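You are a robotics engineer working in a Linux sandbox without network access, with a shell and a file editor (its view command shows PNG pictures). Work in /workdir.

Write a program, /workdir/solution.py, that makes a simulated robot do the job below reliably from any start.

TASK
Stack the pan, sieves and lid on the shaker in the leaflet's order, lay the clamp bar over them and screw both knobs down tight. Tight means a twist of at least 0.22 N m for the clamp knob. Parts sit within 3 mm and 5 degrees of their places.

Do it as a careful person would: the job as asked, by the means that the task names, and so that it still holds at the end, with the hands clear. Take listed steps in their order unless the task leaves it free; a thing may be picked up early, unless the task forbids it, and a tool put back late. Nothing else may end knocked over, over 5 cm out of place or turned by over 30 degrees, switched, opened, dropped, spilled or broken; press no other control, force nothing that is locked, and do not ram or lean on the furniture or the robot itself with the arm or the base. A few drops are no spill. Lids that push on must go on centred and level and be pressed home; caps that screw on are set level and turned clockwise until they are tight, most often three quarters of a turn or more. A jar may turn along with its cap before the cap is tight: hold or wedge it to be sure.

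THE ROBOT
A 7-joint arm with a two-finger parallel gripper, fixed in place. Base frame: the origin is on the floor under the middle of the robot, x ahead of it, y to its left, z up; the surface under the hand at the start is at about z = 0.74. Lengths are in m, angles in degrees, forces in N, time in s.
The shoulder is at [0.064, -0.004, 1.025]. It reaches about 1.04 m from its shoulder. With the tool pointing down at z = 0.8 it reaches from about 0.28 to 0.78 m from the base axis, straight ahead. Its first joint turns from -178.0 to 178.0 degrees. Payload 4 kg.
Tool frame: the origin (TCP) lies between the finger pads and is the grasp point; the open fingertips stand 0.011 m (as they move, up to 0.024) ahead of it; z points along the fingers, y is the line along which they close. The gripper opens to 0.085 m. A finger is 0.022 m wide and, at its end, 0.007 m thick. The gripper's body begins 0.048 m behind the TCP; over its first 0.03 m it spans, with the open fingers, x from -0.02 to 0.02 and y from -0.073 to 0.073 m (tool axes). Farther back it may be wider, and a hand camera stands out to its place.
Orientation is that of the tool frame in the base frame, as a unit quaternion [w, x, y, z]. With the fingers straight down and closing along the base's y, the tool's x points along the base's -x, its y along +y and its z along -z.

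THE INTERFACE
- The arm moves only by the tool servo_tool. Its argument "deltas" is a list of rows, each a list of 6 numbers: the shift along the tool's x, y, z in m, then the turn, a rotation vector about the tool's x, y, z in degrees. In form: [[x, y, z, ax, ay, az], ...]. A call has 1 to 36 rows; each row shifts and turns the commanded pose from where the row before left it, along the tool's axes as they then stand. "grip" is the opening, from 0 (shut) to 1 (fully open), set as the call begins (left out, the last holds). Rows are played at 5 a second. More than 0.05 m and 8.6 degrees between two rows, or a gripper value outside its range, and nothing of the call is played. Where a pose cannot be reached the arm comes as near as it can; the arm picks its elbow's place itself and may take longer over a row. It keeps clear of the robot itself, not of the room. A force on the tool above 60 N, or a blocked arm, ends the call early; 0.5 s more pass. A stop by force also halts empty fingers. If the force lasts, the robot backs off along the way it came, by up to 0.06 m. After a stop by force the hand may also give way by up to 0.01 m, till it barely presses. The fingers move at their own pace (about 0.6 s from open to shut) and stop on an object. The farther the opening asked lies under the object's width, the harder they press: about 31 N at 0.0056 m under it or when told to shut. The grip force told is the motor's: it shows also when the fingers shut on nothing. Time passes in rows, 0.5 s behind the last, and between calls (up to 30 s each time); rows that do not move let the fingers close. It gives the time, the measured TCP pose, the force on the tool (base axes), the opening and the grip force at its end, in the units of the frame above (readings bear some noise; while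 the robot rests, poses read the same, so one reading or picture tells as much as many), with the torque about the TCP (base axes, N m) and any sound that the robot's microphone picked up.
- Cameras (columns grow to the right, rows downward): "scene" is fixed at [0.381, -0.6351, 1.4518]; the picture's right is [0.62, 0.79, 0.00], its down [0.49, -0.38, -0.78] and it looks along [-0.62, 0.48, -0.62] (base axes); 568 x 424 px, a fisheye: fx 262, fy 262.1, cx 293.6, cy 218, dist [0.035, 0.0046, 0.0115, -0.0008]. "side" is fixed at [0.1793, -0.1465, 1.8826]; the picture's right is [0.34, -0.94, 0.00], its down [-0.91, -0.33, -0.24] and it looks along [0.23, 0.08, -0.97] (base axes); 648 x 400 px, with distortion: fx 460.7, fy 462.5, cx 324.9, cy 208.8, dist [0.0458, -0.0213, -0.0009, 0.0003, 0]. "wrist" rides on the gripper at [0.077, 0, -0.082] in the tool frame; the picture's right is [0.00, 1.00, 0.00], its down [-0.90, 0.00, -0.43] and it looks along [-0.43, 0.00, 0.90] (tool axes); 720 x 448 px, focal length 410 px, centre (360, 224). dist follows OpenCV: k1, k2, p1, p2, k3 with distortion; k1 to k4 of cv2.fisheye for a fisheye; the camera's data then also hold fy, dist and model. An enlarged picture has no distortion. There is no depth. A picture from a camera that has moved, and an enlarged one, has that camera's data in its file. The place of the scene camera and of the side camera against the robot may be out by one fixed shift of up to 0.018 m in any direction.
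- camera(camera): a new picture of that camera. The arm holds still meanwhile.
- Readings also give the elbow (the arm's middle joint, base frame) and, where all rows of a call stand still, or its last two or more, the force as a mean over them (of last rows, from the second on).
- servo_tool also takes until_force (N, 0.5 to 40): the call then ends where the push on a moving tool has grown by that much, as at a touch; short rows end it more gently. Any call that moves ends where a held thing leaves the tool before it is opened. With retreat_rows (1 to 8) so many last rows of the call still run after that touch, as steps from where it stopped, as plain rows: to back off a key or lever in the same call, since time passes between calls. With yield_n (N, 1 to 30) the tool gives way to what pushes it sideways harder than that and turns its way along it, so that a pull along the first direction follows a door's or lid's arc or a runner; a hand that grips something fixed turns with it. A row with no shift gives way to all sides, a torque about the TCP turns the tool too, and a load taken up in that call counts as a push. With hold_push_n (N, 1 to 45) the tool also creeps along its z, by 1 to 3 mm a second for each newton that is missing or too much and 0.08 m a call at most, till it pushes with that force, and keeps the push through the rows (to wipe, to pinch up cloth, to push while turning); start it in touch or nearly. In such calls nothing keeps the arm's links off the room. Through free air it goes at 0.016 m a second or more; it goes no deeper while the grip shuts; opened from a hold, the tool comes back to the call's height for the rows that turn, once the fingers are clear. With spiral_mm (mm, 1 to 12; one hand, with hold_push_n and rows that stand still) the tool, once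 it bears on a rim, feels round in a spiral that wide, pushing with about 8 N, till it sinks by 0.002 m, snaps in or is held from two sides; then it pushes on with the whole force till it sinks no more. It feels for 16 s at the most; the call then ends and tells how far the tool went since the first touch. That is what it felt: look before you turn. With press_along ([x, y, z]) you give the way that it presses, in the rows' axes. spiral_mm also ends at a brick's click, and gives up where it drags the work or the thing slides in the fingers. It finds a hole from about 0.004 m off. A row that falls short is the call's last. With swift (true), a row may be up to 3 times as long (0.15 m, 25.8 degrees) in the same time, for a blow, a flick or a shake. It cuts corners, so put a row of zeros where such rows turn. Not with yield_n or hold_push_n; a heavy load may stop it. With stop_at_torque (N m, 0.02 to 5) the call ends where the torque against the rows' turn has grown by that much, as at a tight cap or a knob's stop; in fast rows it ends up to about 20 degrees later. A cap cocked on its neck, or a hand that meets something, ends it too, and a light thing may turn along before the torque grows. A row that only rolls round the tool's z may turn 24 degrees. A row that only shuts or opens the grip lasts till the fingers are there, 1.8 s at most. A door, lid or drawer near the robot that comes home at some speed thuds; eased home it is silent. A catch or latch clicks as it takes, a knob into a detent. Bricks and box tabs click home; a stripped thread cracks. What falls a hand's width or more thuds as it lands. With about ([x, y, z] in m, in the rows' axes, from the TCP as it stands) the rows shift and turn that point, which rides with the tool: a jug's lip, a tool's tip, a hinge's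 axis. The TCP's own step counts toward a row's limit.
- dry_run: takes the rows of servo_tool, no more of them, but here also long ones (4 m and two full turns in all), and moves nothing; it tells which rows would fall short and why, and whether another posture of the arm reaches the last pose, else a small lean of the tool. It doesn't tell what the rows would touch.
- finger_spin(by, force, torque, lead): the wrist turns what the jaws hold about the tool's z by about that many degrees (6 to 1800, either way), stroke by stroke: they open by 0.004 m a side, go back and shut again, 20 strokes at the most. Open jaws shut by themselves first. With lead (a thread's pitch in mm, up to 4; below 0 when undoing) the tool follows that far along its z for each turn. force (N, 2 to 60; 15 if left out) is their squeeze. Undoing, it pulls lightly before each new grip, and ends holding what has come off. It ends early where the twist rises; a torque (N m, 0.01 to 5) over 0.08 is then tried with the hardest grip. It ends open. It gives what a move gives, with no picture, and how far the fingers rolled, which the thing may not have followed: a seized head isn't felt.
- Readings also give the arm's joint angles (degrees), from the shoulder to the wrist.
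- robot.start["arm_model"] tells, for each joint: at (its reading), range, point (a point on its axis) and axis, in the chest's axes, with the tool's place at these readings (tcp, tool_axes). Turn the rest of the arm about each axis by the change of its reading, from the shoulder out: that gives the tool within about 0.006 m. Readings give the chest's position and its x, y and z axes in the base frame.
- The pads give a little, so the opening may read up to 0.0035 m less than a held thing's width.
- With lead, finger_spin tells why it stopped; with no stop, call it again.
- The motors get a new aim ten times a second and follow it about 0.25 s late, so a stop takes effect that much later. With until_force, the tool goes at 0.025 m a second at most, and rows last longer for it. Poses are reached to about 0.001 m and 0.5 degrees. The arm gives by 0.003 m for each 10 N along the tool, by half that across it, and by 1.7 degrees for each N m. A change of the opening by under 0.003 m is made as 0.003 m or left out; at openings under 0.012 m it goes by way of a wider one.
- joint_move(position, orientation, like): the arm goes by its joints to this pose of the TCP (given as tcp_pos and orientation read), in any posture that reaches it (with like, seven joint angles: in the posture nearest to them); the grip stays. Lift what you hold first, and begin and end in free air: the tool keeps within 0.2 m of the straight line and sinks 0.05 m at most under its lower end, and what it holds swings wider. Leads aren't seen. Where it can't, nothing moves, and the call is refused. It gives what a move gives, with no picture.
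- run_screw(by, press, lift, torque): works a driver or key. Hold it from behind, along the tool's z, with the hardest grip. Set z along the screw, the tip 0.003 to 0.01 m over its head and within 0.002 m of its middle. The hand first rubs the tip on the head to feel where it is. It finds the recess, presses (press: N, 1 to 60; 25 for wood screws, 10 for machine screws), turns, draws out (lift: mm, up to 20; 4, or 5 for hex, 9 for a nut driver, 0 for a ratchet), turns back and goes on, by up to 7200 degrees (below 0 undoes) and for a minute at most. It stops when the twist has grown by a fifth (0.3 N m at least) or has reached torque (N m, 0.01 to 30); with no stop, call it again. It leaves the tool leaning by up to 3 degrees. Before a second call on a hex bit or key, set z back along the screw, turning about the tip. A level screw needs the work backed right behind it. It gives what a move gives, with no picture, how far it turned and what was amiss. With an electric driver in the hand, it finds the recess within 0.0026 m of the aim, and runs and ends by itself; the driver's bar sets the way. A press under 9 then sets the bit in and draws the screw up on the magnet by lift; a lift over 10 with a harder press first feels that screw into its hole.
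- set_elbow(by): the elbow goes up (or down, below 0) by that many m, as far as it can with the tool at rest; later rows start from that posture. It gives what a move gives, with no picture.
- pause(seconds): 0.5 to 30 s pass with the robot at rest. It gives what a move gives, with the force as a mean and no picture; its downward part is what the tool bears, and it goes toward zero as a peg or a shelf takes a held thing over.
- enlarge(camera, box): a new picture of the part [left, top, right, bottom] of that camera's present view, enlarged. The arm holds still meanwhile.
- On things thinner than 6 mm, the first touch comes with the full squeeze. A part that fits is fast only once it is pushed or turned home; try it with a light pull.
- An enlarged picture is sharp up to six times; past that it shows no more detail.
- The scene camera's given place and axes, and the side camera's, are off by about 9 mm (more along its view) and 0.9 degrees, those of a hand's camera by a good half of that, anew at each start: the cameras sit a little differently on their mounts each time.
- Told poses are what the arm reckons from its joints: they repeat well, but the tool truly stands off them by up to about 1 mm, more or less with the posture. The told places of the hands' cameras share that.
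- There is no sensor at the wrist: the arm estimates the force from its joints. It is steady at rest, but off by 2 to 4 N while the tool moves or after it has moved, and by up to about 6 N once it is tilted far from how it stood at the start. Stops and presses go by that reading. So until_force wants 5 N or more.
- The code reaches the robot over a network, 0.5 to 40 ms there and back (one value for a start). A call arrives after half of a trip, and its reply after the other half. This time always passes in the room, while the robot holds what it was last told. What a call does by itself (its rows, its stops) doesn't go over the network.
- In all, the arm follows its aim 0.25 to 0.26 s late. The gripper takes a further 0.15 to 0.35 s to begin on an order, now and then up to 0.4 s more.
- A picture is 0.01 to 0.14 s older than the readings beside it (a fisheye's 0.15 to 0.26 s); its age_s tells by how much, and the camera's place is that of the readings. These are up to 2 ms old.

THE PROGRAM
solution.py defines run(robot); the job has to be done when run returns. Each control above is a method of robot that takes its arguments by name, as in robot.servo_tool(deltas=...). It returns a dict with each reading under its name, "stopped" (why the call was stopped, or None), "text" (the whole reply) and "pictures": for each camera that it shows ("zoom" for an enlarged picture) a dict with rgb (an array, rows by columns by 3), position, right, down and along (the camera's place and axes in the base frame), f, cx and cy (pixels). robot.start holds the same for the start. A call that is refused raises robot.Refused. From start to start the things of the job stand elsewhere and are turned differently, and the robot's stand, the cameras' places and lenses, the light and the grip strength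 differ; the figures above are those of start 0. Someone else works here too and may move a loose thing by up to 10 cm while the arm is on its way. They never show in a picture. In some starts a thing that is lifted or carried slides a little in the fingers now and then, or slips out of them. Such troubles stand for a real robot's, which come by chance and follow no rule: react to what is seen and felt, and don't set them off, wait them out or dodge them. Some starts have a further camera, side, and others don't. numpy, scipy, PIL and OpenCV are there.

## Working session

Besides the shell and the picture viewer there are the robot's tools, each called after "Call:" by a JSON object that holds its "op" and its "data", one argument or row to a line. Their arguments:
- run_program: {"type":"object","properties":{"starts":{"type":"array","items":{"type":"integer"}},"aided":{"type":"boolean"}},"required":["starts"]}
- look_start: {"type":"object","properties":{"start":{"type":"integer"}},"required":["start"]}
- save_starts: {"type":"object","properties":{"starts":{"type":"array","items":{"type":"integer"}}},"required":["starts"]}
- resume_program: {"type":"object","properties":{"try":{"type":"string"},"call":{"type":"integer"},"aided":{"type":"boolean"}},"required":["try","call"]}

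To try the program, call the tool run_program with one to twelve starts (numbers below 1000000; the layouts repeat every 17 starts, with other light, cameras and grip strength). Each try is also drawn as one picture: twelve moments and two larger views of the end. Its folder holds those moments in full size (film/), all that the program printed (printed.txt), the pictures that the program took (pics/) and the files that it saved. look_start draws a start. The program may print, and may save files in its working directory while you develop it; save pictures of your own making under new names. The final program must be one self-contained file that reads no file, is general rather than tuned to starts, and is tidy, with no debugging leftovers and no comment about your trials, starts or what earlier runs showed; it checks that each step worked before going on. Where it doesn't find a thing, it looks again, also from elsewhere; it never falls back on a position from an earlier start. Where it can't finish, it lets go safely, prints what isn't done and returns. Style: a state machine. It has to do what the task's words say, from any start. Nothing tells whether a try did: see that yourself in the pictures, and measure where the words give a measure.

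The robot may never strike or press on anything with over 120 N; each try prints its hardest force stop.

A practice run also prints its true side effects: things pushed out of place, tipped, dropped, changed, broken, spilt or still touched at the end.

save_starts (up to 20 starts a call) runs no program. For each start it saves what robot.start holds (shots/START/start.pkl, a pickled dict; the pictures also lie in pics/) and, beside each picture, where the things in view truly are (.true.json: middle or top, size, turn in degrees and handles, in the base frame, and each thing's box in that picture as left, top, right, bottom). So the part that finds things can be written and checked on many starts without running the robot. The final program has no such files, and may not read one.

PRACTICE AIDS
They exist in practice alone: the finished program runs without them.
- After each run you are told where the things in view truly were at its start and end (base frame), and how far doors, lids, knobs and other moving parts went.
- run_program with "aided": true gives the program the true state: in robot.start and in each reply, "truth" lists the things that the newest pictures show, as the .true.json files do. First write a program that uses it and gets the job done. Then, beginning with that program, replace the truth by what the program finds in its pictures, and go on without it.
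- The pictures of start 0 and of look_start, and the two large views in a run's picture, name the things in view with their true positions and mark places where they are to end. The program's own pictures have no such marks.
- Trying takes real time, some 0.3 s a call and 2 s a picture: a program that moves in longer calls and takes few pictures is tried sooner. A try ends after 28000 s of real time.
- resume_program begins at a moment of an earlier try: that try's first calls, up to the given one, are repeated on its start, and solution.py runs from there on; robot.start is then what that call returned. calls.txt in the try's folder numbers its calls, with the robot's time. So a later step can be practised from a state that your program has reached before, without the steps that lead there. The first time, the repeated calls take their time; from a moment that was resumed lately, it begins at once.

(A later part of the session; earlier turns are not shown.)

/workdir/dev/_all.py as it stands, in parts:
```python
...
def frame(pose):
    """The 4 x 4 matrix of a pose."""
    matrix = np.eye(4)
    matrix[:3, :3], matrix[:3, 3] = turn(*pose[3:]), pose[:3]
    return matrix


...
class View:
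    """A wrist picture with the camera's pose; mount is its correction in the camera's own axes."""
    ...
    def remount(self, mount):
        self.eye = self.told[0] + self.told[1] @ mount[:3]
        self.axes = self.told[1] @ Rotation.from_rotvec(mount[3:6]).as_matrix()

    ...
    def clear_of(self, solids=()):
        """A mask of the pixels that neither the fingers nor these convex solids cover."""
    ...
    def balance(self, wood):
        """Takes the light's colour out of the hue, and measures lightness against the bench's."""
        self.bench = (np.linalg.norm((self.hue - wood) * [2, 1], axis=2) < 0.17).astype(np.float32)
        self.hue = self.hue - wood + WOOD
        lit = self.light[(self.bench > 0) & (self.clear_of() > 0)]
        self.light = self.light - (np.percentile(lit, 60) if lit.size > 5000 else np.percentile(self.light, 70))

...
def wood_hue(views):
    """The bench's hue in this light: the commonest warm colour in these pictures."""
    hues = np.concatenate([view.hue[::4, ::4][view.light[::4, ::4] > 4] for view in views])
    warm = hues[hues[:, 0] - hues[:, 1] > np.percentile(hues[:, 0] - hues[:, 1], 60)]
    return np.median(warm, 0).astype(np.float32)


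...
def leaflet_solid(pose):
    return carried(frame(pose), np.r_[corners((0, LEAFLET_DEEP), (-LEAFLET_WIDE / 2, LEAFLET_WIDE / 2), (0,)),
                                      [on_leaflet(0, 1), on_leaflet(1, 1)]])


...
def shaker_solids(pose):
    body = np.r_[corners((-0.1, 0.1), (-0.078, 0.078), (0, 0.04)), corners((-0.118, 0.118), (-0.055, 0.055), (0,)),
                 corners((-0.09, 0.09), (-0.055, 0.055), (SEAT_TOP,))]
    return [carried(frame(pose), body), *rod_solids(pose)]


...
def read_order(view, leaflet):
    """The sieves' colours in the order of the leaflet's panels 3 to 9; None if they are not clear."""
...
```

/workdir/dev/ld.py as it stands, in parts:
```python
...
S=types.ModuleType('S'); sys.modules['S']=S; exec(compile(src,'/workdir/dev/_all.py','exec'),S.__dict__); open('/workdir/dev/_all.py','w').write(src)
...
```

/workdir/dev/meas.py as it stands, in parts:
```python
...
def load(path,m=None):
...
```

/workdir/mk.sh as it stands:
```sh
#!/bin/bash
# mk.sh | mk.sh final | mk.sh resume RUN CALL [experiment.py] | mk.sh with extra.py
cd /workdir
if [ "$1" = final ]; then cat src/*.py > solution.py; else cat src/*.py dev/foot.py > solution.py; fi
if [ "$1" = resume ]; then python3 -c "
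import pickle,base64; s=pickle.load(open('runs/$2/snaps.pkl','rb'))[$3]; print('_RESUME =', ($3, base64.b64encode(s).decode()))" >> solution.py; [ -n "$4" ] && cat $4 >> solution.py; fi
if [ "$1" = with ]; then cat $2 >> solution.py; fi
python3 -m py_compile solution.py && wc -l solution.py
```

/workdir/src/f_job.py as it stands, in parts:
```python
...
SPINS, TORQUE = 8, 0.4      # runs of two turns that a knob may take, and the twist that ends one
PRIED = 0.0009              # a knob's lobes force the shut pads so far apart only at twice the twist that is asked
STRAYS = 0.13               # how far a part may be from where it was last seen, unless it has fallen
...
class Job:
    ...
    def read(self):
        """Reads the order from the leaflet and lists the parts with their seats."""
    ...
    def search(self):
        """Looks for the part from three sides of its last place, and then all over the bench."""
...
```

```bash
cd /workdir; grep -A75 -m1 '^SCREW' runs/036_start140/out.txt | cut -c1-190 | sed 's/\[[^]]*\] T/T/; s/servo 5 //' | cut -c1-150
```

```text
SCREW knob
   #102 servo 8  t300 [ 488.5 -175.2 1003.2  -23.9    0.1   -0.1] g45.6 [-0.3 -0.9  0.5] [-50  29 -44  84  21  75 -20]  
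   #103 finge 0 {'by': 720} t359 [ 490.2 -175.3 1001.6  -23.5   -0.9   -0.2] g44.8 [-1.2 -1.4 -1.9] [-27  24  -8  84   4  73  -4] 720.0 
   #104 finge 0 {'by': 720} t411 [ 489.7 -175.5  999.3  156.2    1.1    0.2] g44.8 [ 0.9 -0.8 -1.6] [  14   33   61   86  -28   79 -155] 720.0 
   #105 finge 0 {'by': 720} t471 [ 490.1 -175.6  996.8  156.2    0.8   -0.6] g44.8 [-0.3 -1.  -0.2] [  14   32   60   86  -29   79 -155] 720.0 
   #106 finge 0 {'by': 720} t494 [ 490.2 -175.8  996.9  -55.1   -1.1   -0.1] g44.8 [ 0.   0.1 -1.2] [ -8  25  22  85 -10  73 -24] 17.0 the twist at th
TIGHTEN knob
   #107 pic 26
  seated knob [ 0.4 -0.2  0.2 88.4  0.   0. ] 0.81
   #108 servo 9  t497 [ 490.  -175.7  996.8   -1.7   -0.8    0.6] g44.8 T-0.06 F0.2 [-16  24  10  85  -5  72  25]  
   #109 servo 4  t498 [ 489.4 -174.7  993.6    4.7    0.     0.2] g44.8 T-0.07 F0.0 [-16  24   9  87  -4  70  31]  
   #110 {'grip': 0.0} t500 [ 489.3 -175.4  993.7    4.6    0.     0.1] g29.7 T-0.19 F22.5 [-16  24   9  87  -4  70  30]  
   #111  t501 [ 489.7 -175.3  993.7    2.2    0.     0.1] g30.0 T0.44 F22.6 [-16  24  10  87  -4  70  28]  
   #112  t503 [ 489.4 -175.3  993.6   -0.8    0.1    0.1] g30.5 T0.18 F22.5 [-16  24  10  87  -4  70  26]  
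   #113  t504 [ 489.7 -175.3  993.6   -3.8    0.1    0.1] g31.1 T0.35 F22.9 [-15  24  11  87  -5  70  23]  
   #114 {'grip': 0.5411764705882353} t506 [ 489.7 -175.3  993.6   -4.4    0.1    0.1] g46.5 T-0.08 F0.1 [-15  24  11  87  -5  70  22]  
VERIFY knob
   #115 pic 27
  seated knob [ 0.7 -0.   0.4 87.6  0.   0. ] 0.81
   #116 pic 28
   #117 servo 4  t508 [ 489.1 -174.7  993.8    3.4    0.2    0.1] g46.5 [ 0.4 -1.2  0.6] [-16  23   9  87  -4  70  29]  
   #118 {'grip': 0.0} t510 [ 489.1 -175.1  994.     3.3    0.2   -0. ] g29.7 [ 1.5 -5.   0.5] [-16  23   9  87  -4  70  29]  
   #119  t512 [ 489.2 -175.1  994.     2.4    0.2   -0. ] g29.7 [ 0.5 -2.2  0.4] [-16  23  10  87  -4  70  28]  
   #120  t513 [ 489.2 -175.1  994.     1.3    0.2    0.1] g29.7 [ 0.8 -1.9  0.4] [-16  23  10  87  -4  70  27]  
   #121  t515 [ 489.2 -175.1  993.9   -0.3    0.2    0.1] g30.0 [ 3.  -3.4 -1.9] [-16  23  10  87  -4  70  26]  
   #122  t516 [ 489.  -175.1  993.9   -1.7    0.2    0.1] g30.5 [ 0.4 -2.  -1.1] [-16  23  10  87  -5  70  25]  
   #123  t518 [ 489.1 -175.1  993.8   -3.2    0.2    0.2] g30.8 [ 0.  -2.3 -0.3] [-15  23  11  87  -5  70  24]  
   #124  t519 [ 489.  -175.1  993.8   -4.7    0.3    0.2] g30.8 [-0.1 -2.1  0. ] [-15  23  11  87  -5  70  22]  
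   #125  t521 [ 489.  -175.1  993.7   -6.4    0.1    0.3] g31.1 [-1.  -3.2  1.6] [-15  24  11  87  -5  70  21]  
   #126  t522 [ 489.1 -175.1  993.7   -7.9    0.1    0.4] g31.6 [ 0.3 -3.1  0.4] [-15  24  12  87  -5  70  19]  
   #127 {'grip': 0.5411764705882353} t524 [ 489.1 -175.1  993.7   -8.4    0.1    0.4] g46.8 [ 0.7 -3.1  0.2] [-15  24  12  87  -5  70  19]  
   #128  t526 [ 489.2 -174.9  993.6    3.3   -0.1   -0.2] g46.5 [ 1.2 -0.8 -0.5] [-16  24   9  87  -4  70  29]  
   #129 {'grip': 0.0} t528 [ 489.3 -175.1  993.6    2.7   -0.1   -0.1] g30.0 [ 0.4 -1.4  0.4] [-16  24   9  87  -4  70  29]  
   #130  t529 [ 489.3 -175.1  993.6    1.5   -0.1    0. ] g29.7 [ 0.2 -2.1 -0.4] [-16  24  10  87  -4  70  28]  
   #131  t531 [ 489.4 -175.1  993.6    0.7   -0.2    0. ] g29.7 [ 0.3 -1.8  0.5] [-16  24  10  86  -4  70  27]  
   #132  t532 [ 489.4 -175.1  993.6   -0.5   -0.1    0.1] g29.7 [ 0.  -1.7 -0.3] [-16  24  10  86  -4  70  26]  
   #133  t534 [ 489.4 -175.   993.5   -2.1   -0.1   -0.2] g30.0 [ 2.8 -2.3  0.5] [-15  24  10  87  -4  70  24]  
   #134  t535 [ 489.2 -175.   993.5   -3.6   -0.1   -0.1] g30.5 [-0.4 -1.5 -1.5] [-15  24  11  87  -4  70  23]  
   #135  t537 [ 489.2 -175.1  993.3   -4.9   -0.1   -0.1] g30.5 [ 0.7 -1.7 -1.2] [-15  24  11  87  -4  70  22]  
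   #136  t538 [ 489.2 -175.1  993.3   -6.3   -0.     0. ] g30.8 [-0.1 -1.8 -1.6] [-15  24  11  87  -5  70  20]  
   #137  t540 [ 489.3 -175.1  993.2   -8.    -0.     0. ] g31.1 [ 1.2 -1.8 -0.9] [-15  24  12  87  -5  70  19]  
   #138 {'grip': 0.5411764705882353} t542 [ 489.2 -175.   993.2   -8.6   -0.1   -0.4] g46.5 [ 0.9 -2.1 -1.2] [-14  24  12  87  -5  70  18]  
   #139 servo 6  t544 [ 489.1 -175.6  994.     3.3    0.1    0.1] g46.5 [-0.3 -2.4 -0.9] [-16  23   9  87  -4  70  29]  
   #140 {'grip': 0.0} t546 [ 488.8 -175.   993.2    2.9    0.2    0.2] g30.5 [ 0.7 -2.  -0.5] [-16  23   9  87  -4  70  29]  
   #141  t547 [ 488.7 -175.   993.2    1.4    0.1    0.2] g30.0 [-2.  -1.   1.2] [-16  23   9  87  -4  70  28]  
   #142  t549 [ 488.8 -175.   993.2   -0.     0.1    0.2] g29.7 [-0.7 -1.4  0.2] [-16  24  10  87  -4  70  26]  
   #143  t550 [ 488.9 -175.   993.2   -0.8    0.1    0.2] g29.1 [-1.2 -1.4  0.4] [-16  24  10  87  -4  70  26]  
   #144  t552 [ 488.9 -174.9  993.2   -1.9    0.1    0.2] g29.7 [-0.8 -3.2  0.7] [-16  24  10  87  -4  70  25]  
   #145  t553 [ 489.  -174.9  993.1   -3.4    0.2    0.2] g30.0 [-0.1 -2.   0. ] [-16  23  10  87  -5  70  23]  
   #146  t555 [ 489.  -174.9  993.1   -4.8    0.2    0.2] g30.5 [ 0.3 -0.9  1. ] [-15  23  11  87  -5  70  22]  
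   #147  t556 [ 489.1 -174.9  993.    -6.2    0.3    0.2] g30.5 [ 0.1 -1.3  1. ] [-15  23  11  87  -5  70  21]  
   #148  t558 [ 489.1 -174.9  993.    -7.8   -0.     0.3] g30.8 [-1.7 -1.8  1.1] [-15  24  11  87  -5  70  19]  
   #149 {'grip': 0.5411764705882353} t560 [ 489.1 -174.9  993.    -8.8   -0.     0.3] g45.9 [-0.9 -1.   0.8] [-15  24  12  87  -5  70  18]  
   #150 servo 6  t562 [ 488.4 -175.8  993.8    3.7   -0.1   -0.1] g45.9 [1.6 0.5 1.3] [-16  24   9  87  -4  70  29]  
   #151 {'grip': 0.0} t563 [ 488.5 -175.3  994.     3.2   -0.2    0.1] g30.8 [1.8 2.2 1.8] [-16  24   9  86  -4  70  29]  
   #152  t565 [ 488.8 -175.3  993.9    1.7    0.     0.1] g30.5 [-1.9  3.6  1.7] [-16  23   9  87  -4  70  28]  
   #153  t566 [ 488.5 -175.2  993.9    0.2   -0.2   -0.2] g30.0 [ 1.7  1.3 -0.9] [-16  24  10  87  -4  70  26]  
   #154  t568 [ 488.7 -175.2  994.    -1.    -0.5   -0. ] g29.7 [0.5 1.2 0.4] [-16  24  10  86  -4  71  25]  
   #155  t570 [ 488.6 -175.2  993.9   -1.8   -0.1   -0. ] g29.7 [1.6 2.5 0.5] [-16  24  10  87  -4  70  24]  
   #156  t571 [ 488.5 -175.1  993.9   -3.1   -0.1   -0. ] g29.7 [-0.2  1.6  0.3] [-15  24  10  87  -4  70  23]  
   #157  t572 [ 488.4 -175.2  993.9   -4.5   -0.2    0.2] g30.0 [-1.   2.7  1.6] [-15  24  10  86  -4  71  22]  
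   #158  t574 [ 488.7 -175.1  993.8   -5.8   -0.3   -0. ] g30.0 [1.4 4.2 0.3] [-15  24  11  86  -4  71  21]  
   #159  t576 [ 488.8 -175.1  993.7   -7.6   -0.2    0.1] g30.5 [-0.1  3.6  0.9] [-15  24  11  86  -5  70  19]  
   #160 {'grip': 0.5411764705882353} t577 [ 488.3 -176.   993.9   -8.1    0.1   -0.4] g45.6 [ 0.3 -0.4 -0.3] [-14  23  12  87  -4  70  18]  
   #161  t579 [ 489.6 -175.   993.5    3.3   -0.2    0. ] g45.6 [ 0.   0.  -0.7] [-16  24   9  86  -4  70  29]  
   #162 {'grip': 0.0} t581 [ 489.5 -175.5  993.5    2.9    0.1    0.5] g30.8 [-0.8  0.1  0.9] [-17  24   9  86  -4  70  29]  
   #163  t582 [ 489.4 -175.5  993.5    1.4    0.     0.5] g30.5 [-0.6 -0.5  0.2] [-16  24   9  86  -4  70  28]  
   #164  t584 [ 489.6 -175.4  993.5   -0.1   -0.     0.3] g30.0 [ 3.  -0.8  0. ] [-16  24  10  86  -4  70  26]  
   #165  t586 [ 489.5 -175.4  993.5   -1.5   -0.     0.3] g29.7 [ 1.1 -1.2  1.3] [-16  24  10  86  -4  70  25]  
   #166  t587 [ 489.6 -175.4  993.5   -2.4   -0.     0.5] g29.7 [ 1.6 -1.6  0.6] [-16  24  10  86  -5  70  24]  
   #167  t589 [ 489.6 -175.4  993.4   -3.4   -0.     0.3] g29.7 [ 0.5 -2.5  0.2] [-16  24  10  86  -5  70  23]  
   #168  t590 [ 489.7 -175.4  993.4   -4.8    0.1    0.3] g30.0 [-0.2 -2.1  1.9] [-16  24  10  87  -5  70  22]  
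   #169  t592 [ 489.8 -175.4  993.4   -6.4    0.2    0.4] g30.5 [ 0.3 -2.4  1.4] [-15  24  11  87  -5  70  20]  
   #170  t593 [ 489.8 -175.5  993.3   -7.7   -0.3    0.6] g30.5 [-0.3 -1.6  0.4] [-15  24  11  86  -5  71  19]  
   #171 {'grip': 0.5411764705882353} t595 [ 489.7 -175.4  993.3   -8.7   -0.1    0.4] g45.6 [ 0.6 -1.9 -0.3] [-15  24  11  86  -5  71  18]  
   #172 servo 6  t597 [ 489.4 -175.2  994.     3.6   -0.    -0.1] g45.6 [-1.8 -1.2  0.1] [-16  23   9  87  -4  70  29]  
```

```bash
cd /workdir; sed -i 's/^PRIED = 0.0009  /PRIED = 0.0013  /' src/f_job.py; grep -n '^PRIED' src/f_job.py; ./mk.sh
```

```text
10:PRIED = 0.0013              # a knob's lobes force the shut pads so far apart only at twice the twist that is asked
1761 solution.py
```

Call:
{"op": "run_program", "data": {
  "starts": [145,146,147,148,149,150,151,152,153,154,155,156]
}}

```text
start 145: the program ran to its end; ended at 1142 s after 322 calls; force stops 0; side effects: none; picture: runs/037_start145/film.png
truly, at the start (base frame, m): catch pan middle [0.476, -0.022, 0.752], turned 82.0 degrees; purple sieve middle [0.314, 0.152, 0.752], turned -75.0 degrees; blue sieve middle [0.545, -0.33, 0.752], turned 168.0 degrees; green sieve middle [0.535, 0.166, 0.752], turned 94.0 degrees; yellow sieve middle [0.308, -0.609, 0.752], turned -162.0 degrees; orange sieve middle [0.429, 0.137, 0.752], turned -94.0 degrees; red sieve middle [0.515, -0.58, 0.752], turned 65.0 degrees; white sieve middle [0.304, -0.274, 0.752], turned -91.0 degrees; sieve lid middle [0.326, -0.457, 0.754], turned -65.0 degrees; clamp bar middle [0.654, -0.214, 0.746], turned 10.0 degrees; clamp knob middle [0.541, -0.461, 0.75], turned -23.0 degrees; clamp knob middle [0.294, 0.017, 0.75], turned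 -70.0 degrees
truly, at the end (base frame, m): catch pan middle [0.44, -0.201, 0.808], turned 28.0 degrees; purple sieve middle [0.44, -0.201, 0.826], turned 159.0 degrees; blue sieve middle [0.44, -0.201, 0.844], turned 114.0 degrees; green sieve middle [0.441, -0.2, 0.862], turned -2.0 degrees; yellow sieve middle [0.441, -0.2, 0.88], turned -174.0 degrees; orange sieve middle [0.441, -0.2, 0.898], turned -153.0 degrees; red sieve middle [0.441, -0.2, 0.916], turned 118.0 degrees; white sieve middle [0.441, -0.2, 0.934], turned -79.0 degrees; sieve lid middle [0.44, -0.2, 0.953], turned -35.0 degrees; clamp bar middle [0.441, -0.2, 0.957], turned -90.0 degrees; clamp knob middle [0.44, -0.275, 0.973], turned -66.0 degrees; clamp knob middle [0.44, -0.125, 0.973], turned -108.0 degrees
#64 VERIFY purple sieve - the purple sieve sits askew or high

start 146: the program ran to its end; ended at 1171 s after 331 calls; force stops 0; side effects: none; picture: runs/037_start146/film.png
truly, at the start (base frame, m): catch pan middle [0.455, 0.161, 0.752], turned 74.0 degrees; purple sieve middle [0.578, 0.228, 0.752], turned -109.0 degrees; blue sieve middle [0.582, -0.246, 0.752], turned 77.0 degrees; green sieve middle [0.718, -0.046, 0.752], turned -71.0 degrees; yellow sieve middle [0.379, -0.455, 0.752], turned -148.0 degrees; orange sieve middle [0.612, 0.394, 0.752], turned 150.0 degrees; red sieve middle [0.717, -0.45, 0.752], turned -39.0 degrees; white sieve middle [0.389, -0.133, 0.752], turned -34.0 degrees; sieve lid middle [0.577, -0.439, 0.754], turned 143.0 degrees; clamp bar middle [0.726, -0.215, 0.746], turned 43.0 degrees; clamp knob middle [0.44, -0.241, 0.75], turned 3.0 degrees; clamp knob middle [0.447, 0.254, 0.75], turned 52.0 degrees
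truly, at the end (base frame, m): catch pan middle [0.541, -0.05, 0.808], turned -10.0 degrees; purple sieve middle [0.54, -0.051, 0.826], turned 143.0 degrees; blue sieve middle [0.541, -0.051, 0.844], turned 17.0 degrees; green sieve middle [0.542, -0.05, 0.862], turned -139.0 degrees; yellow sieve middle [0.541, -0.051, 0.88], turned -159.0 degrees; orange sieve middle [0.541, -0.051, 0.898], turned 71.0 degrees; red sieve middle [0.54, -0.051, 0.916], turned -36.0 degrees; white sieve middle [0.541, -0.05, 0.934], turned -46.0 degrees; sieve lid middle [0.54, -0.051, 0.953], turned 179.0 degrees; clamp bar middle [0.539, -0.051, 0.957], turned -90.0 degrees; clamp knob middle [0.54, 0.025, 0.973], turned -46.0 degrees; clamp knob middle [0.54, -0.125, 0.973], turned -65.0 degrees
#29 PICK pan - the fingers met something on their way to the pan

start 147: the program did not end by itself; ended at 69 s after 24 calls; force stops 0; side effects: none; picture: runs/037_start147/film.png
truly, at the start (base frame, m): catch pan middle [0.619, 0.031, 0.752], turned 48.0 degrees; purple sieve middle [0.328, 0.254, 0.752], turned 43.0 degrees; blue sieve middle [0.741, -0.126, 0.752], turned -157.0 degrees; green sieve middle [0.61, 0.212, 0.752], turned -74.0 degrees; yellow sieve middle [0.372, -0.558, 0.752], turned -80.0 degrees; orange sieve middle [0.473, 0.137, 0.752], turned 73.0 degrees; red sieve middle [0.76, -0.259, 0.752], turned -103.0 degrees; white sieve middle [0.358, 0.083, 0.752], turned -173.0 degrees; sieve lid middle [0.4, -0.285, 0.754], turned 157.0 degrees; clamp bar middle [0.599, -0.313, 0.746], turned -78.0 degrees; clamp knob middle [0.355, -0.187, 0.75], turned -28.0 degrees; clamp knob middle [0.645, -0.152, 0.75], turned -69.0 degrees
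truly, at the end (base frame, m): catch pan middle [0.619, 0.031, 0.752], turned 48.0 degrees; purple sieve middle [0.328, 0.254, 0.752], turned 43.0 degrees; blue sieve middle [0.741, -0.126, 0.752], turned -157.0 degrees; green sieve middle [0.61, 0.212, 0.752], turned -74.0 degrees; yellow sieve middle [0.372, -0.558, 0.752], turned -80.0 degrees; orange sieve middle [0.473, 0.137, 0.752], turned 73.0 degrees; red sieve middle [0.76, -0.259, 0.752], turned -103.0 degrees; white sieve middle [0.358, 0.083, 0.752], turned -173.0 degrees; sieve lid middle [0.4, -0.285, 0.754], turned 157.0 degrees; clamp bar middle [0.599, -0.313, 0.746], turned -78.0 degrees; clamp knob middle [0.355, -0.187, 0.75], turned -28.0 degrees; clamp knob middle [0.645, -0.152, 0.75], turned -69.0 degrees; leaflet middle [0.819, 0.229, 0.873], turned -88.0 degrees

start 148: the program did not end by itself; ended at 75 s after 24 calls; force stops 0; side effects: none; picture: runs/037_start148/film.png
truly, at the start (base frame, m): catch pan middle [0.556, 0.107, 0.752], turned -143.0 degrees; purple sieve middle [0.229, -0.082, 0.752], turned 81.0 degrees; blue sieve middle [0.482, -0.305, 0.752], turned -117.0 degrees; green sieve middle [0.534, 0.236, 0.752], turned -100.0 degrees; yellow sieve middle [0.258, -0.377, 0.752], turned -148.0 degrees; orange sieve middle [0.294, 0.166, 0.752], turned -91.0 degrees; red sieve middle [0.662, -0.206, 0.752], turned -14.0 degrees; white sieve middle [0.336, 0.048, 0.752], turned -71.0 degrees; sieve lid middle [0.392, -0.429, 0.754], turned -70.0 degrees; clamp bar middle [0.566, -0.505, 0.746], turned -170.0 degrees; clamp knob middle [0.263, -0.235, 0.75], turned 154.0 degrees; clamp knob middle [0.534, -0.18, 0.75], turned -164.0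 degrees
truly, at the end (base frame, m): catch pan middle [0.556, 0.107, 0.752], turned -143.0 degrees; purple sieve middle [0.229, -0.082, 0.752], turned 81.0 degrees; blue sieve middle [0.482, -0.305, 0.752], turned -117.0 degrees; green sieve middle [0.534, 0.236, 0.752], turned -100.0 degrees; yellow sieve middle [0.258, -0.377, 0.752], turned -148.0 degrees; orange sieve middle [0.294, 0.166, 0.752], turned -91.0 degrees; red sieve middle [0.662, -0.206, 0.752], turned -14.0 degrees; white sieve middle [0.336, 0.048, 0.752], turned -71.0 degrees; sieve lid middle [0.392, -0.429, 0.754], turned -70.0 degrees; clamp bar middle [0.566, -0.505, 0.746], turned -170.0 degrees; clamp knob middle [0.263, -0.235, 0.75], turned 154.0 degrees; clamp knob middle [0.534, -0.18, 0.75], turned -164.0 degrees; leaflet middle [0.751, 0.107, 0.873], turned -91.0 degrees

start 149: the program ran to its end; ended at 1157 s after 318 calls; force stops 0; side effects: none; picture: runs/037_start149/film.png
truly, at the start (base frame, m): catch pan middle [0.525, 0.371, 0.752], turned 103.0 degrees; purple sieve middle [0.222, 0.029, 0.752], turned -12.0 degrees; blue sieve middle [0.282, -0.202, 0.752], turned 176.0 degrees; green sieve middle [0.314, 0.154, 0.752], turned -7.0 degrees; yellow sieve middle [0.292, -0.329, 0.752], turned -138.0 degrees; orange sieve middle [0.365, 0.262, 0.752], turned -102.0 degrees; red sieve middle [0.557, -0.43, 0.752], turned 127.0 degrees; white sieve middle [0.246, 0.281, 0.752], turned 157.0 degrees; sieve lid middle [0.389, -0.449, 0.754], turned 96.0 degrees; clamp bar middle [0.569, -0.24, 0.746], turned -86.0 degrees; clamp knob middle [0.184, -0.169, 0.75], turned -175.0 degrees; clamp knob middle [0.502, 0.084, 0.75], turned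 78.0 degrees
truly, at the end (base frame, m): catch pan middle [0.39, 0.0, 0.808], turned 7.0 degrees; purple sieve middle [0.39, 0.0, 0.826], turned -71.0 degrees; blue sieve middle [0.391, 0.0, 0.844], turned 135.0 degrees; green sieve middle [0.39, 0.0, 0.862], turned -113.0 degrees; yellow sieve middle [0.39, -0.001, 0.88], turned -15.0 degrees; orange sieve middle [0.39, 0.0, 0.898], turned -101.0 degrees; red sieve middle [0.39, -0.001, 0.916], turned 128.0 degrees; white sieve middle [0.39, 0.0, 0.934], turned 67.0 degrees; sieve lid middle [0.389, 0.0, 0.953], turned 150.0 degrees; clamp bar middle [0.389, 0.0, 0.957], turned 90.0 degrees; clamp knob middle [0.39, 0.075, 0.973], turned -145.0 degrees; clamp knob middle [0.39, -0.075, 0.973], turned 11.0 degrees
#90 PICK green sieve - the green sieve is not gripped

start 150: the program ran to its end; ended at 1202 s after 340 calls; force stops 0; side effects: none; picture: runs/037_start150/film.png
truly, at the start (base frame, m): catch pan middle [0.373, 0.401, 0.752], turned 83.0 degrees; purple sieve middle [0.246, 0.321, 0.752], turned 46.0 degrees; blue sieve middle [0.673, -0.268, 0.752], turned 89.0 degrees; green sieve middle [0.53, 0.268, 0.752], turned -130.0 degrees; yellow sieve middle [0.475, -0.203, 0.752], turned -89.0 degrees; orange sieve middle [0.399, 0.163, 0.752], turned -103.0 degrees; red sieve middle [0.43, -0.429, 0.752], turned -121.0 degrees; white sieve middle [0.256, 0.087, 0.752], turned -20.0 degrees; sieve lid middle [0.308, -0.372, 0.754], turned 90.0 degrees; clamp bar middle [0.6, -0.025, 0.746], turned -137.0 degrees; clamp knob middle [0.626, -0.15, 0.75], turned -135.0 degrees; clamp knob middle [0.239, 0.209, 0.75], turned 96.0 degrees
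truly, at the end (base frame, m): catch pan middle [0.391, -0.051, 0.808], turned -23.0 degrees; purple sieve middle [0.39, -0.051, 0.826], turned -96.0 degrees; blue sieve middle [0.39, -0.051, 0.844], turned 29.0 degrees; green sieve middle [0.39, -0.052, 0.862], turned 113.0 degrees; yellow sieve middle [0.39, -0.051, 0.88], turned -134.0 degrees; orange sieve middle [0.39, -0.051, 0.898], turned -167.0 degrees; red sieve middle [0.39, -0.051, 0.916], turned -116.0 degrees; white sieve middle [0.39, -0.05, 0.934], turned -94.0 degrees; sieve lid middle [0.39, -0.051, 0.953], turned 138.0 degrees; clamp bar middle [0.39, -0.051, 0.957], turned 90.0 degrees; clamp knob middle [0.39, 0.025, 0.973], turned -164.0 degrees; clamp knob middle [0.39, -0.125, 0.973], turned -8.0 degrees
#95 PICK green sieve - the fingers met something on their way to the green sieve

start 151: the program ran to its end; ended at 1128 s after 315 calls; force stops 0; side effects: none; picture: runs/037_start151/film.png
truly, at the start (base frame, m): catch pan middle [0.605, 0.136, 0.752], turned 54.0 degrees; purple sieve middle [0.341, 0.398, 0.752], turned 17.0 degrees; blue sieve middle [0.468, -0.235, 0.752], turned 43.0 degrees; green sieve middle [0.531, 0.313, 0.752], turned -114.0 degrees; yellow sieve middle [0.598, -0.234, 0.752], turned -86.0 degrees; orange sieve middle [0.342, 0.052, 0.752], turned 139.0 degrees; red sieve middle [0.778, -0.202, 0.752], turned -67.0 degrees; white sieve middle [0.391, 0.231, 0.752], turned 41.0 degrees; sieve lid middle [0.47, -0.42, 0.754], turned -12.0 degrees; clamp bar middle [0.738, -0.013, 0.746], turned -180.0 degrees; clamp knob middle [0.363, -0.148, 0.75], turned 87.0 degrees; clamp knob middle [0.65, 0.242, 0.75], turned -85.0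 degrees
truly, at the end (base frame, m): catch pan middle [0.491, 0.0, 0.808], turned -17.0 degrees; purple sieve middle [0.491, 0.0, 0.826], turned 46.0 degrees; blue sieve middle [0.49, 0.0, 0.844], turned 157.0 degrees; green sieve middle [0.49, -0.001, 0.862], turned 132.0 degrees; yellow sieve middle [0.49, 0.0, 0.88], turned 3.0 degrees; orange sieve middle [0.49, 0.0, 0.898], turned -173.0 degrees; red sieve middle [0.49, 0.0, 0.916], turned -73.0 degrees; white sieve middle [0.49, 0.0, 0.934], turned 39.0 degrees; sieve lid middle [0.489, 0.0, 0.953], turned 36.0 degrees; clamp bar middle [0.489, -0.001, 0.957], turned 90.0 degrees; clamp knob middle [0.49, 0.075, 0.973], turned 81.0 degrees; clamp knob middle [0.49, -0.075, 0.973], turned 176.0 degrees

start 152: the program ran to its end; ended at 1312 s after 390 calls; force stops 0; side effects: none; picture: runs/037_start152/film.png
truly, at the start (base frame, m): catch pan middle [0.59, 0.15, 0.752], turned 12.0 degrees; purple sieve middle [0.386, 0.25, 0.752], turned -176.0 degrees; blue sieve middle [0.755, -0.245, 0.752], turned -19.0 degrees; green sieve middle [0.524, 0.302, 0.752], turned -147.0 degrees; yellow sieve middle [0.367, -0.412, 0.752], turned -98.0 degrees; orange sieve middle [0.416, 0.133, 0.752], turned -95.0 degrees; red sieve middle [0.752, -0.378, 0.752], turned -25.0 degrees; white sieve middle [0.33, 0.02, 0.752], turned -10.0 degrees; sieve lid middle [0.44, -0.271, 0.754], turned 102.0 degrees; clamp bar middle [0.698, -0.061, 0.746], turned 66.0 degrees; clamp knob middle [0.321, -0.19, 0.75], turned 38.0 degrees; clamp knob middle [0.302, -0.125, 0.75], turned 49.0 degrees
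truly, at the end (base frame, m): catch pan middle [0.439, -0.05, 0.808], turned -60.0 degrees; purple sieve middle [0.44, -0.05, 0.826], turned 52.0 degrees; blue sieve middle [0.44, -0.051, 0.844], turned -134.0 degrees; green sieve middle [0.44, -0.051, 0.862], turned 100.0 degrees; yellow sieve middle [0.441, -0.05, 0.88], turned -130.0 degrees; orange sieve middle [0.44, -0.05, 0.898], turned -155.0 degrees; red sieve middle [0.439, -0.05, 0.916], turned -18.0 degrees; white sieve middle [0.439, -0.05, 0.934], turned -89.0 degrees; sieve lid middle [0.44, -0.05, 0.953], turned 133.0 degrees; clamp bar middle [0.44, -0.051, 0.957], turned -90.0 degrees; clamp knob middle [0.44, -0.125, 0.973], turned 60.0 degrees; clamp knob middle [0.44, 0.025, 0.973], turned 138.0 degrees
#64 VERIFY purple sieve - the purple sieve sits askew or high
#109 VERIFY blue sieve - the blue sieve sits askew or high
#126 VERIFY blue sieve - the blue sieve sits askew or high
#175 CARRY yellow sieve - slip z114

start 153: the program ran to its end; ended at 1161 s after 321 calls; force stops 0; side effects: none; picture: runs/037_start153/film.png
truly, at the start (base frame, m): catch pan middle [0.474, 0.138, 0.752], turned -76.0 degrees; purple sieve middle [0.291, 0.157, 0.752], turned 165.0 degrees; blue sieve middle [0.427, -0.28, 0.752], turned -178.0 degrees; green sieve middle [0.524, 0.349, 0.752], turned 147.0 degrees; yellow sieve middle [0.265, -0.241, 0.752], turned 42.0 degrees; orange sieve middle [0.302, 0.282, 0.752], turned -4.0 degrees; red sieve middle [0.455, -0.453, 0.752], turned 48.0 degrees; white sieve middle [0.257, 0.007, 0.752], turned 48.0 degrees; sieve lid middle [0.308, -0.462, 0.754], turned -167.0 degrees; clamp bar middle [0.663, -0.223, 0.746],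 turned 159.0 degrees; clamp knob middle [0.272, -0.099, 0.75], turned -111.0 degrees; clamp knob middle [0.626, -0.021, 0.75], turned 107.0 degrees
truly, at the end (base frame, m): catch pan middle [0.391, -0.1, 0.808], turned -147.0 degrees; purple sieve middle [0.39, -0.101, 0.826], turned 57.0 degrees; blue sieve middle [0.391, -0.101, 0.844], turned 145.0 degrees; green sieve middle [0.39, -0.1, 0.862], turned 27.0 degrees; yellow sieve middle [0.39, -0.1, 0.88], turned 0.0 degrees; orange sieve middle [0.39, -0.1, 0.898], turned -94.0 degrees; red sieve middle [0.39, -0.1, 0.916], turned 61.0 degrees; white sieve middle [0.39, -0.1, 0.934], turned 31.0 degrees; sieve lid middle [0.39, -0.1, 0.953], turned -119.0 degrees; clamp bar middle [0.39, -0.101, 0.957], turned 90.0 degrees; clamp knob middle [0.39, -0.175, 0.973], turned -70.0 degrees; clamp knob middle [0.39, -0.025, 0.973], turned 73.0 degrees
#155 PICK red sieve - the red sieve is not gripped

start 154: the program ran to its end; ended at 1099 s after 304 calls; force stops 0; side effects: none; picture: runs/037_start154/film.png
truly, at the start (base frame, m): catch pan middle [0.488, 0.206, 0.752], turned -31.0 degrees; purple sieve middle [0.381, 0.382, 0.752], turned -73.0 degrees; blue sieve middle [0.37, -0.139, 0.752], turned -30.0 degrees; green sieve middle [0.587, 0.348, 0.752], turned 2.0 degrees; yellow sieve middle [0.583, -0.175, 0.752], turned -12.0 degrees; orange sieve middle [0.359, 0.131, 0.752], turned -57.0 degrees; red sieve middle [0.607, -0.343, 0.752], turned -70.0 degrees; white sieve middle [0.628, -0.047, 0.752], turned -161.0 degrees; sieve lid middle [0.439, -0.265, 0.754], turned -112.0 degrees; clamp bar middle [0.816, -0.188, 0.746], turned -108.0 degrees; clamp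 knob middle [0.322, 0.0, 0.75], turned 84.0 degrees; clamp knob middle [0.704, 0.105, 0.75], turned 25.0 degrees
truly, at the end (base frame, m): catch pan middle [0.49, 0.0, 0.808], turned -109.0 degrees; purple sieve middle [0.49, 0.0, 0.826], turned -37.0 degrees; blue sieve middle [0.49, 0.0, 0.844], turned -110.0 degrees; green sieve middle [0.49, 0.0, 0.862], turned -106.0 degrees; yellow sieve middle [0.49, 0.0, 0.88], turned 70.0 degrees; orange sieve middle [0.489, 0.0, 0.898], turned -40.0 degrees; red sieve middle [0.49, 0.0, 0.916], turned -77.0 degrees; white sieve middle [0.489, 0.0, 0.934], turned 169.0 degrees; sieve lid middle [0.49, -0.001, 0.953], turned -77.0 degrees; clamp bar middle [0.491, 0.0, 0.957], turned 90.0 degrees; clamp knob middle [0.49, 0.075, 0.973], turned 90.0 degrees; clamp knob middle [0.49, -0.075, 0.973], turned -54.0 degrees

start 155: the program ran to its end; ended at 1212 s after 329 calls; force stops 0; side effects: none; picture: runs/037_start155/film.png
truly, at the start (base frame, m): catch pan middle [0.541, 0.102, 0.752], turned -74.0 degrees; purple sieve middle [0.277, 0.237, 0.752], turned 176.0 degrees; blue sieve middle [0.557, -0.031, 0.752], turned 176.0 degrees; green sieve middle [0.532, 0.259, 0.752], turned -43.0 degrees; yellow sieve middle [0.338, -0.342, 0.752], turned 172.0 degrees; orange sieve middle [0.393, 0.295, 0.752], turned 133.0 degrees; red sieve middle [0.46, -0.426, 0.752], turned -149.0 degrees; white sieve middle [0.245, 0.088, 0.752], turned -127.0 degrees; sieve lid middle [0.386, -0.548, 0.754], turned 111.0 degrees; clamp bar middle [0.575, -0.244, 0.746], turned 96.0 degrees; clamp knob middle [0.491, -0.328, 0.75], turned 86.0 degrees; clamp knob middle [0.403, 0.124, 0.75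], turned 89.0 degrees; leaflet middle [0.733, 0.136, 0.873], turned -86.0 degrees
truly, at the end (base frame, m): catch pan middle [0.391, -0.1, 0.808], turned -148.0 degrees; purple sieve middle [0.391, -0.1, 0.826], turned 46.0 degrees; blue sieve middle [0.391, -0.1, 0.844], turned 92.0 degrees; green sieve middle [0.39, -0.101, 0.862], turned -164.0 degrees; yellow sieve middle [0.39, -0.101, 0.88], turned 141.0 degrees; orange sieve middle [0.39, -0.101, 0.898], turned 49.0 degrees; red sieve middle [0.391, -0.101, 0.916], turned -141.0 degrees; white sieve middle [0.391, -0.1, 0.934], turned 177.0 degrees; sieve lid middle [0.39, -0.1, 0.953], turned 152.0 degrees; clamp bar middle [0.39, -0.099, 0.957], turned 90.0 degrees; clamp knob middle [0.39, -0.025, 0.973], turned 70.0 degrees; clamp knob middle [0.39, -0.175, 0.973], turned -14.0 degrees
#94 PICK green sieve - the green sieve is not gripped

start 156: the program ran to its end; ended at 1088 s after 300 calls; force stops 0; side effects: none; picture: runs/037_start156/film.png
truly, at the start (base frame, m): catch pan middle [0.436, 0.082, 0.752], turned -57.0 degrees; purple sieve middle [0.463, 0.236, 0.752], turned 139.0 degrees; blue sieve middle [0.459, -0.381, 0.752], turned 179.0 degrees; green sieve middle [0.715, 0.223, 0.752], turned -22.0 degrees; yellow sieve middle [0.448, -0.547, 0.752], turned 161.0 degrees; orange sieve middle [0.64, 0.086, 0.752], turned 100.0 degrees; red sieve middle [0.876, -0.234, 0.752], turned -77.0 degrees; white sieve middle [0.702, -0.02, 0.752], turned 92.0 degrees; sieve lid middle [0.418, -0.241, 0.754], turned 161.0 degrees; clamp bar middle [0.648, -0.281, 0.746], turned -109.0 degrees; clamp knob middle [0.548, -0.467, 0.75], turned 171.0 degrees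; clamp knob middle [0.446, -0.02, 0.75], turned 70.0 degrees
truly, at the end (base frame, m): catch pan middle [0.541, -0.15, 0.808], turned -123.0 degrees; purple sieve middle [0.541, -0.15, 0.826], turned 19.0 degrees; blue sieve middle [0.54, -0.15, 0.844], turned 137.0 degrees; green sieve middle [0.54, -0.151, 0.862], turned -119.0 degrees; yellow sieve middle [0.54, -0.15, 0.88], turned 148.0 degrees; orange sieve middle [0.54, -0.151, 0.898], turned 51.0 degrees; red sieve middle [0.54, -0.151, 0.916], turned -94.0 degrees; white sieve middle [0.54, -0.151, 0.934], turned 56.0 degrees; sieve lid middle [0.54, -0.15, 0.953], turned 161.0 degrees; clamp bar middle [0.54, -0.151, 0.957], turned -90.0 degrees; clamp knob middle [0.54, -0.225, 0.973], turned 178.0 degrees; clamp knob middle [0.54, -0.075, 0.973], turned 81.0 degrees
```

```bash
cd /workdir; for s in 147 148; do echo == $s; cat runs/037_start$s/printed.txt | tail -20; tail -8 runs/037_start$s/out.txt | cut -c1-200; tail -3 runs/037_start$s/calls.txt; ls -la runs/037_start$s; done; free -m; nproc
```

```text
== 147
   #20 pic 8
   #21 servo 21  t58 [ 490.3 -149.5 1079.6   70.8    8.2   -0.2] g85.1 [-1.2 -0.5 -0.7] [-60  32 -64  75  20  87  72]  
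   #22 pic 9
  cpu 15
  mount [-1.5  4.9  5.4] [ 0.3 -0.  -0. ] 0.7397141188422917 [ 490.1 -149.9  739.7   89.6   -0.     0. ] [724.  232.  739.7   1.5   0.    0. ]
READ 
   #23 servo 25  t69 [ 542.9  227.7 1159.3    1.7   48.1    0.1] g85.1 [-1.5 -2.6  0. ] [  4   7 -42  99  50  47 -68]  
   #24 pic 10
22 58.2 s camera
23 68.9 s servo_tool
24 68.9 s camera
total 1400
drwxr-xr-x   4 agent agent    4096 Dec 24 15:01 .
drwxr-xr-x 112 agent agent    4096 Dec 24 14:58 ..
-rw-r--r--   1 agent agent     448 Jan  1  1970 calls.txt
drwxr-xr-x   2 agent agent    4096 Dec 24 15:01 film
-rw-r--r--   1 agent agent 1314530 Jan  1  1970 film.png
-rw-r--r--   1 agent agent    1889 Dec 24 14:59 out.txt
drwxr-xr-x   2 agent agent    4096 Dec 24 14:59 pics
-rw-r--r--   1 agent agent       0 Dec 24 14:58 printed.txt
-rw-r--r--   1 agent agent   90791 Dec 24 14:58 solution.py
== 148
   #20 pic 8
   #21 servo 21  t55 [ 390.2 -149.9 1079.9   65.6    8.2    0. ] g85.2 [-0.2  2.5  0.2] [-26   8   6  93  -9  81 100]  
   #22 pic 9
  cpu 23
  mount [ 1.6  2.7 -5. ] [-0.1  0.   0.7] 0.7400888256325764 [ 389.7 -150.2  740.1   89.9   -0.     0. ] [656.  112.  740.1  -1.5   0.    0. ]
READ 
   #23 servo 25  t75 [ 475.   117.2 1159.9   -1.1   47.9   -0.2] g85.2 [-3.   2.2  3.6] [-27 -17 -43 113   7  34 -24]  
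   #24 pic 10
22 55.0 s camera
23 74.6 s servo_tool
24 74.6 s camera
total 1284
drwxr-xr-x   4 agent agent    4096 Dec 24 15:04 .
drwxr-xr-x 112 agent agent    4096 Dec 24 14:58 ..
-rw-r--r--   1 agent agent     448 Jan  1  1970 calls.txt
drwxr-xr-x   2 agent agent    4096 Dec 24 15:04 film
-rw-r--r--   1 agent agent 1192695 Jan  1  1970 film.png
-rw-r--r--   1 agent agent    1839 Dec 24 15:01 out.txt
drwxr-xr-x   2 agent agent    4096 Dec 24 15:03 pics
-rw-r--r--   1 agent agent       0 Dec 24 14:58 printed.txt
-rw-r--r--   1 agent agent   90791 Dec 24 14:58 solution.py
               total        used        free      shared  buff/cache   available
Mem:            3984         347        3538          13         323        3636
Swap:              0           0           0
2
```

```bash
cd /workdir; ls runs/037_start147/pics; cat runs/037_start147/pics/002_wrist.json; cat runs/037_start147/out.txt | cut -c1-150; ls -la --time-style=full-iso runs/037_start14[5-9]/out.txt runs/037_start14[5-9]/pics/0[012]*wrist.png | awk '{print $7,$9}' | awk 'NR%3==0'; cat /sys/fs/cgroup/memory.events /sys/fs/cgroup/memory.peak /sys/fs/cgroup/memory.max 2>/dev/null; dmesg 2>/dev/null | tail
```

```text
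000_scene.json
000_scene.png
000_side.json
000_side.png
000_wrist.json
000_wrist.png
002_wrist.json
002_wrist.png
008_wrist.json
008_wrist.png
010_wrist.json
010_wrist.png
013_wrist.json
013_wrist.png
015_wrist.json
015_wrist.png
018_wrist.json
018_wrist.png
020_wrist.json
020_wrist.png
023_wrist.json
023_wrist.png
025_wrist.json
025_wrist.png
028_wrist.json
028_wrist.png
031_wrist.json
031_wrist.png
{"position": [0.2725, -0.2994, 1.1904], "right": [-0.0002, 1.0, 0.0005], "down": [0.9024, -0.0, 0.431], "along": [0.431, 0.0005, -0.9024], "f": 409.6, "cx": 360.0, "cy": 224.0, "age_s": 0.068}SURVEY 
   #1 servo 5 {'grip': 1.0} t2 [ 349.3 -299.3 1109.4  180.    -0.     0. ] g85.1 [-0.2  0.2  0. ] [ -29   14   24   79   -6   88 -128]  
   #2 pic 0
   #3 servo 4  t3 [ 349.2 -298.7 1150.   180.    -0.     0. ] g85.1 [ 0.7 -1.6 -2.3] [ -29   14   24   72   -6   95 -128]  
   #4 joint 0  t10 [ 310.6 -258.3 1150.1  -46.1   -0.     0.1] g85.1 [ 0.3 -0.9 -0.4] [-45   6   2  81   0  93   0]  
   #5 servo 29  t17 [ 418.3  280.  1158.3   -0.1   11.7   -0.2] g85.1 [ 0.7 -1.9 -2.2] [ 20  16 -33  71  18  88 -51]  
   #6 pic 1
   #7 servo 10  t19 [ 599.9  301.1 1171.3    0.3   32.2    0.1] g85.1 [-1.7 -2.1 -0.7] [ 23  26 -28  62  36  73 -50]  
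   #8 pic 2
   #9 servo 16  t23 [ 619.1  -30.3 1169.9   -0.1   32.3    0. ] g85.1 [-2.1 -1.7 -1.4] [-29  14 -33  79   9  57  -4]  
   #10 pic 3
   #11 servo 16  t27 [ 579.5 -360.4 1169.7    0.1   31.8   -0.3] g85.1 [-0.5 -1.2 -0.4] [-61  30 -31  56  -3  72  37]  
   #12 pic 4
   #13 servo 9  t29 [ 420.6 -379.7 1160.2    0.2   12.2    0.2] g85.1 [-0.4 -1.5 -1.7] [-66  26 -26  55   3  92  43]  
   #14 pic 5
   #15 servo 18  t34 [ 441.   -49.7 1159.8   -0.3   11.7    0. ] g85.1 [-0.2 -1.4 -1.1] [-43   2 -35  85   0  82   7]  
   #16 pic 6
   #17 servo 26  t48 [ 490.8 -149.9 1079.8 -108.9    8.1   -0.1] g85.1 [ 0.4 -0.5 -0.8] [ -27   22  -20   75   15   86 -102]  
   #18 pic 7
   #19 servo 21  t53 [ 491.  -150.3 1080.   -19.5    8.2   -0.1] g85.1 [-0.8 -1.7 -0.7] [-49  18 -41  84  14  74 -12]  
   #20 pic 8
   #21 servo 21  t58 [ 490.3 -149.5 1079.6   70.8    8.2   -0.2] g85.1 [-1.2 -0.5 -0.7] [-60  32 -64  75  20  87  72]  
   #22 pic 9
  cpu 15
  mount [-1.5  4.9  5.4] [ 0.3 -0.  -0. ] 0.7397141188422917 [ 490.1 -149.9  739.7   89.6   -0.     0. ] [724.  232.  739.7   1.5   0.    0. ]
READ 
   #23 servo 25  t69 [ 542.9  227.7 1159.3    1.7   48.1    0.1] g85.1 [-1.5 -2.6  0. ] [  4   7 -42  99  50  47 -68]  
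   #24 pic 10
00:00:00.000000000 runs/037_start145/pics/002_wrist.png
00:00:00.000000000 runs/037_start145/pics/011_wrist.png
00:00:00.000000000 runs/037_start145/pics/019_wrist.png
00:00:00.000000000 runs/037_start145/pics/027_wrist.png
00:00:00.000000000 runs/037_start146/pics/002_wrist.png
00:00:00.000000000 runs/037_start146/pics/012_wrist.png
00:00:00.000000000 runs/037_start146/pics/020_wrist.png
00:00:00.000000000 runs/037_start146/pics/028_wrist.png
00:00:00.000000000 runs/037_start147/pics/002_wrist.png
00:00:00.000000000 runs/037_start147/pics/013_wrist.png
00:00:00.000000000 runs/037_start147/pics/020_wrist.png
00:00:00.000000000 runs/037_start147/pics/028_wrist.png
00:00:00.000000000 runs/037_start148/pics/002_wrist.png
00:00:00.000000000 runs/037_start148/pics/012_wrist.png
00:00:00.000000000 runs/037_start148/pics/020_wrist.png
00:00:00.000000000 runs/037_start148/pics/028_wrist.png
00:00:00.000000000 runs/037_start149/pics/002_wrist.png
00:00:00.000000000 runs/037_start149/pics/011_wrist.png
00:00:00.000000000 runs/037_start149/pics/019_wrist.png
00:00:00.000000000 runs/037_start149/pics/027_wrist.png
```

```bash
cd /workdir/dev; cat > rp.py <<'E'
"""Rebuild survey views of a run without log.pkl."""
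from ld import *
import json,re,resource
def rebuild(name):
    d=f'/workdir/runs/{name}'; L=open(d+'/out.txt').read().split('\n'); files=[f for f in sorted(glob.glob(d+'/pics/*_wrist.png')) if '/000_' not in f]
    views=[]; k=0
    for l in L:
        if ' pic ' in l and k<len(files):
            p=json.load(open(files[k][:-3]+'json')); p['rgb']=cv2.imread(files[k])[...,::-1].copy(); k+=1
            views.append(S.View(p,S.frame(pose),gap,mount if 'mount' in dir() else np.zeros(6)))
        elif l.strip().startswith('#'):
            m=re.search(r' t\d+ \[([^]]*)\] g([\d.]+)',l); pose=np.array(m[1].split(),float); pose[:3]/=1000; gap=float(m[2])/1000
        elif l.startswith('  mount'):
            g=re.findall(r'\[([^]]*)\]',l); g=[np.array(x.split(),float) for x in g]; mt=np.r_[g[0]/1000,np.radians(g[1])]; sh,lf=[np.r_[x[:3]/1000,x[3:]] for x in g[2:]]
        if k==11: break
    w=S.wood_hue(views[:7])
    for v in views: v.balance(w); v.remount(mt)
    return views,sh,lf
if __name__=='__main__':
    import faulthandler; faulthandler.enable()
    views,sh,lf=rebuild(sys.argv[1]); rss=lambda: resource.getrusage(0).ru_maxrss//1024
    print('rss',rss()); print(S.read_order(views[10],lf)); V=views[:10]
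    fixed=[*S.shaker_solids(sh),S.leaflet_solid(lf)]; masks=[v.clear_of(fixed) for v in V]
    for fn in (S.find_round,S.find_knobs,S.find_bars):
        t=time.process_time(); w=time.time(); F=fn(V,masks,S.WORK_AREA,sh[2]); print(fn.__name__,len(F),'cpu',round(time.process_time()-t,1),'wall',round(time.time()-w,1),'rss',rss())
E
for s in 147 148 149; do python3 rp.py 037_start$s; done; grep -h cpu ../runs/037_*/out.txt | tr '\n' ' '
```

```text
rss 232
['purple', 'blue', 'green', 'yellow', 'orange', 'red', 'white']
find_round 23 cpu 24.0 wall 13.4 rss 498
find_knobs 4 cpu 6.4 wall 3.5 rss 498
find_bars 1 cpu 2.5 wall 1.4 rss 498
rss 232
['purple', 'blue', 'green', 'yellow', 'orange', 'red', 'white']
find_round 19 cpu 22.7 wall 12.7 rss 498
find_knobs 2 cpu 5.0 wall 2.8 rss 498
find_bars 1 cpu 1.4 wall 0.8 rss 498
rss 233
['purple', 'blue', 'green', 'yellow', 'orange', 'red', 'white']
find_round 22 cpu 34.9 wall 20.0 rss 499
find_knobs 4 cpu 8.9 wall 5.3 rss 499
find_bars 1 cpu 2.6 wall 1.5 rss 499
  cpu 15   cpu 36   cpu 16   cpu 35   cpu 23   cpu 15   cpu 23   cpu 15   cpu 37   cpu 20   cpu 31   cpu 11   cpu 22   cpu 31   cpu 15   cpu 33   cpu 12   cpu 15   cpu 38   cpu 20   cpu 32   cpu 14   cpu 38   cpu 9   cpu 16   cpu 38 
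```

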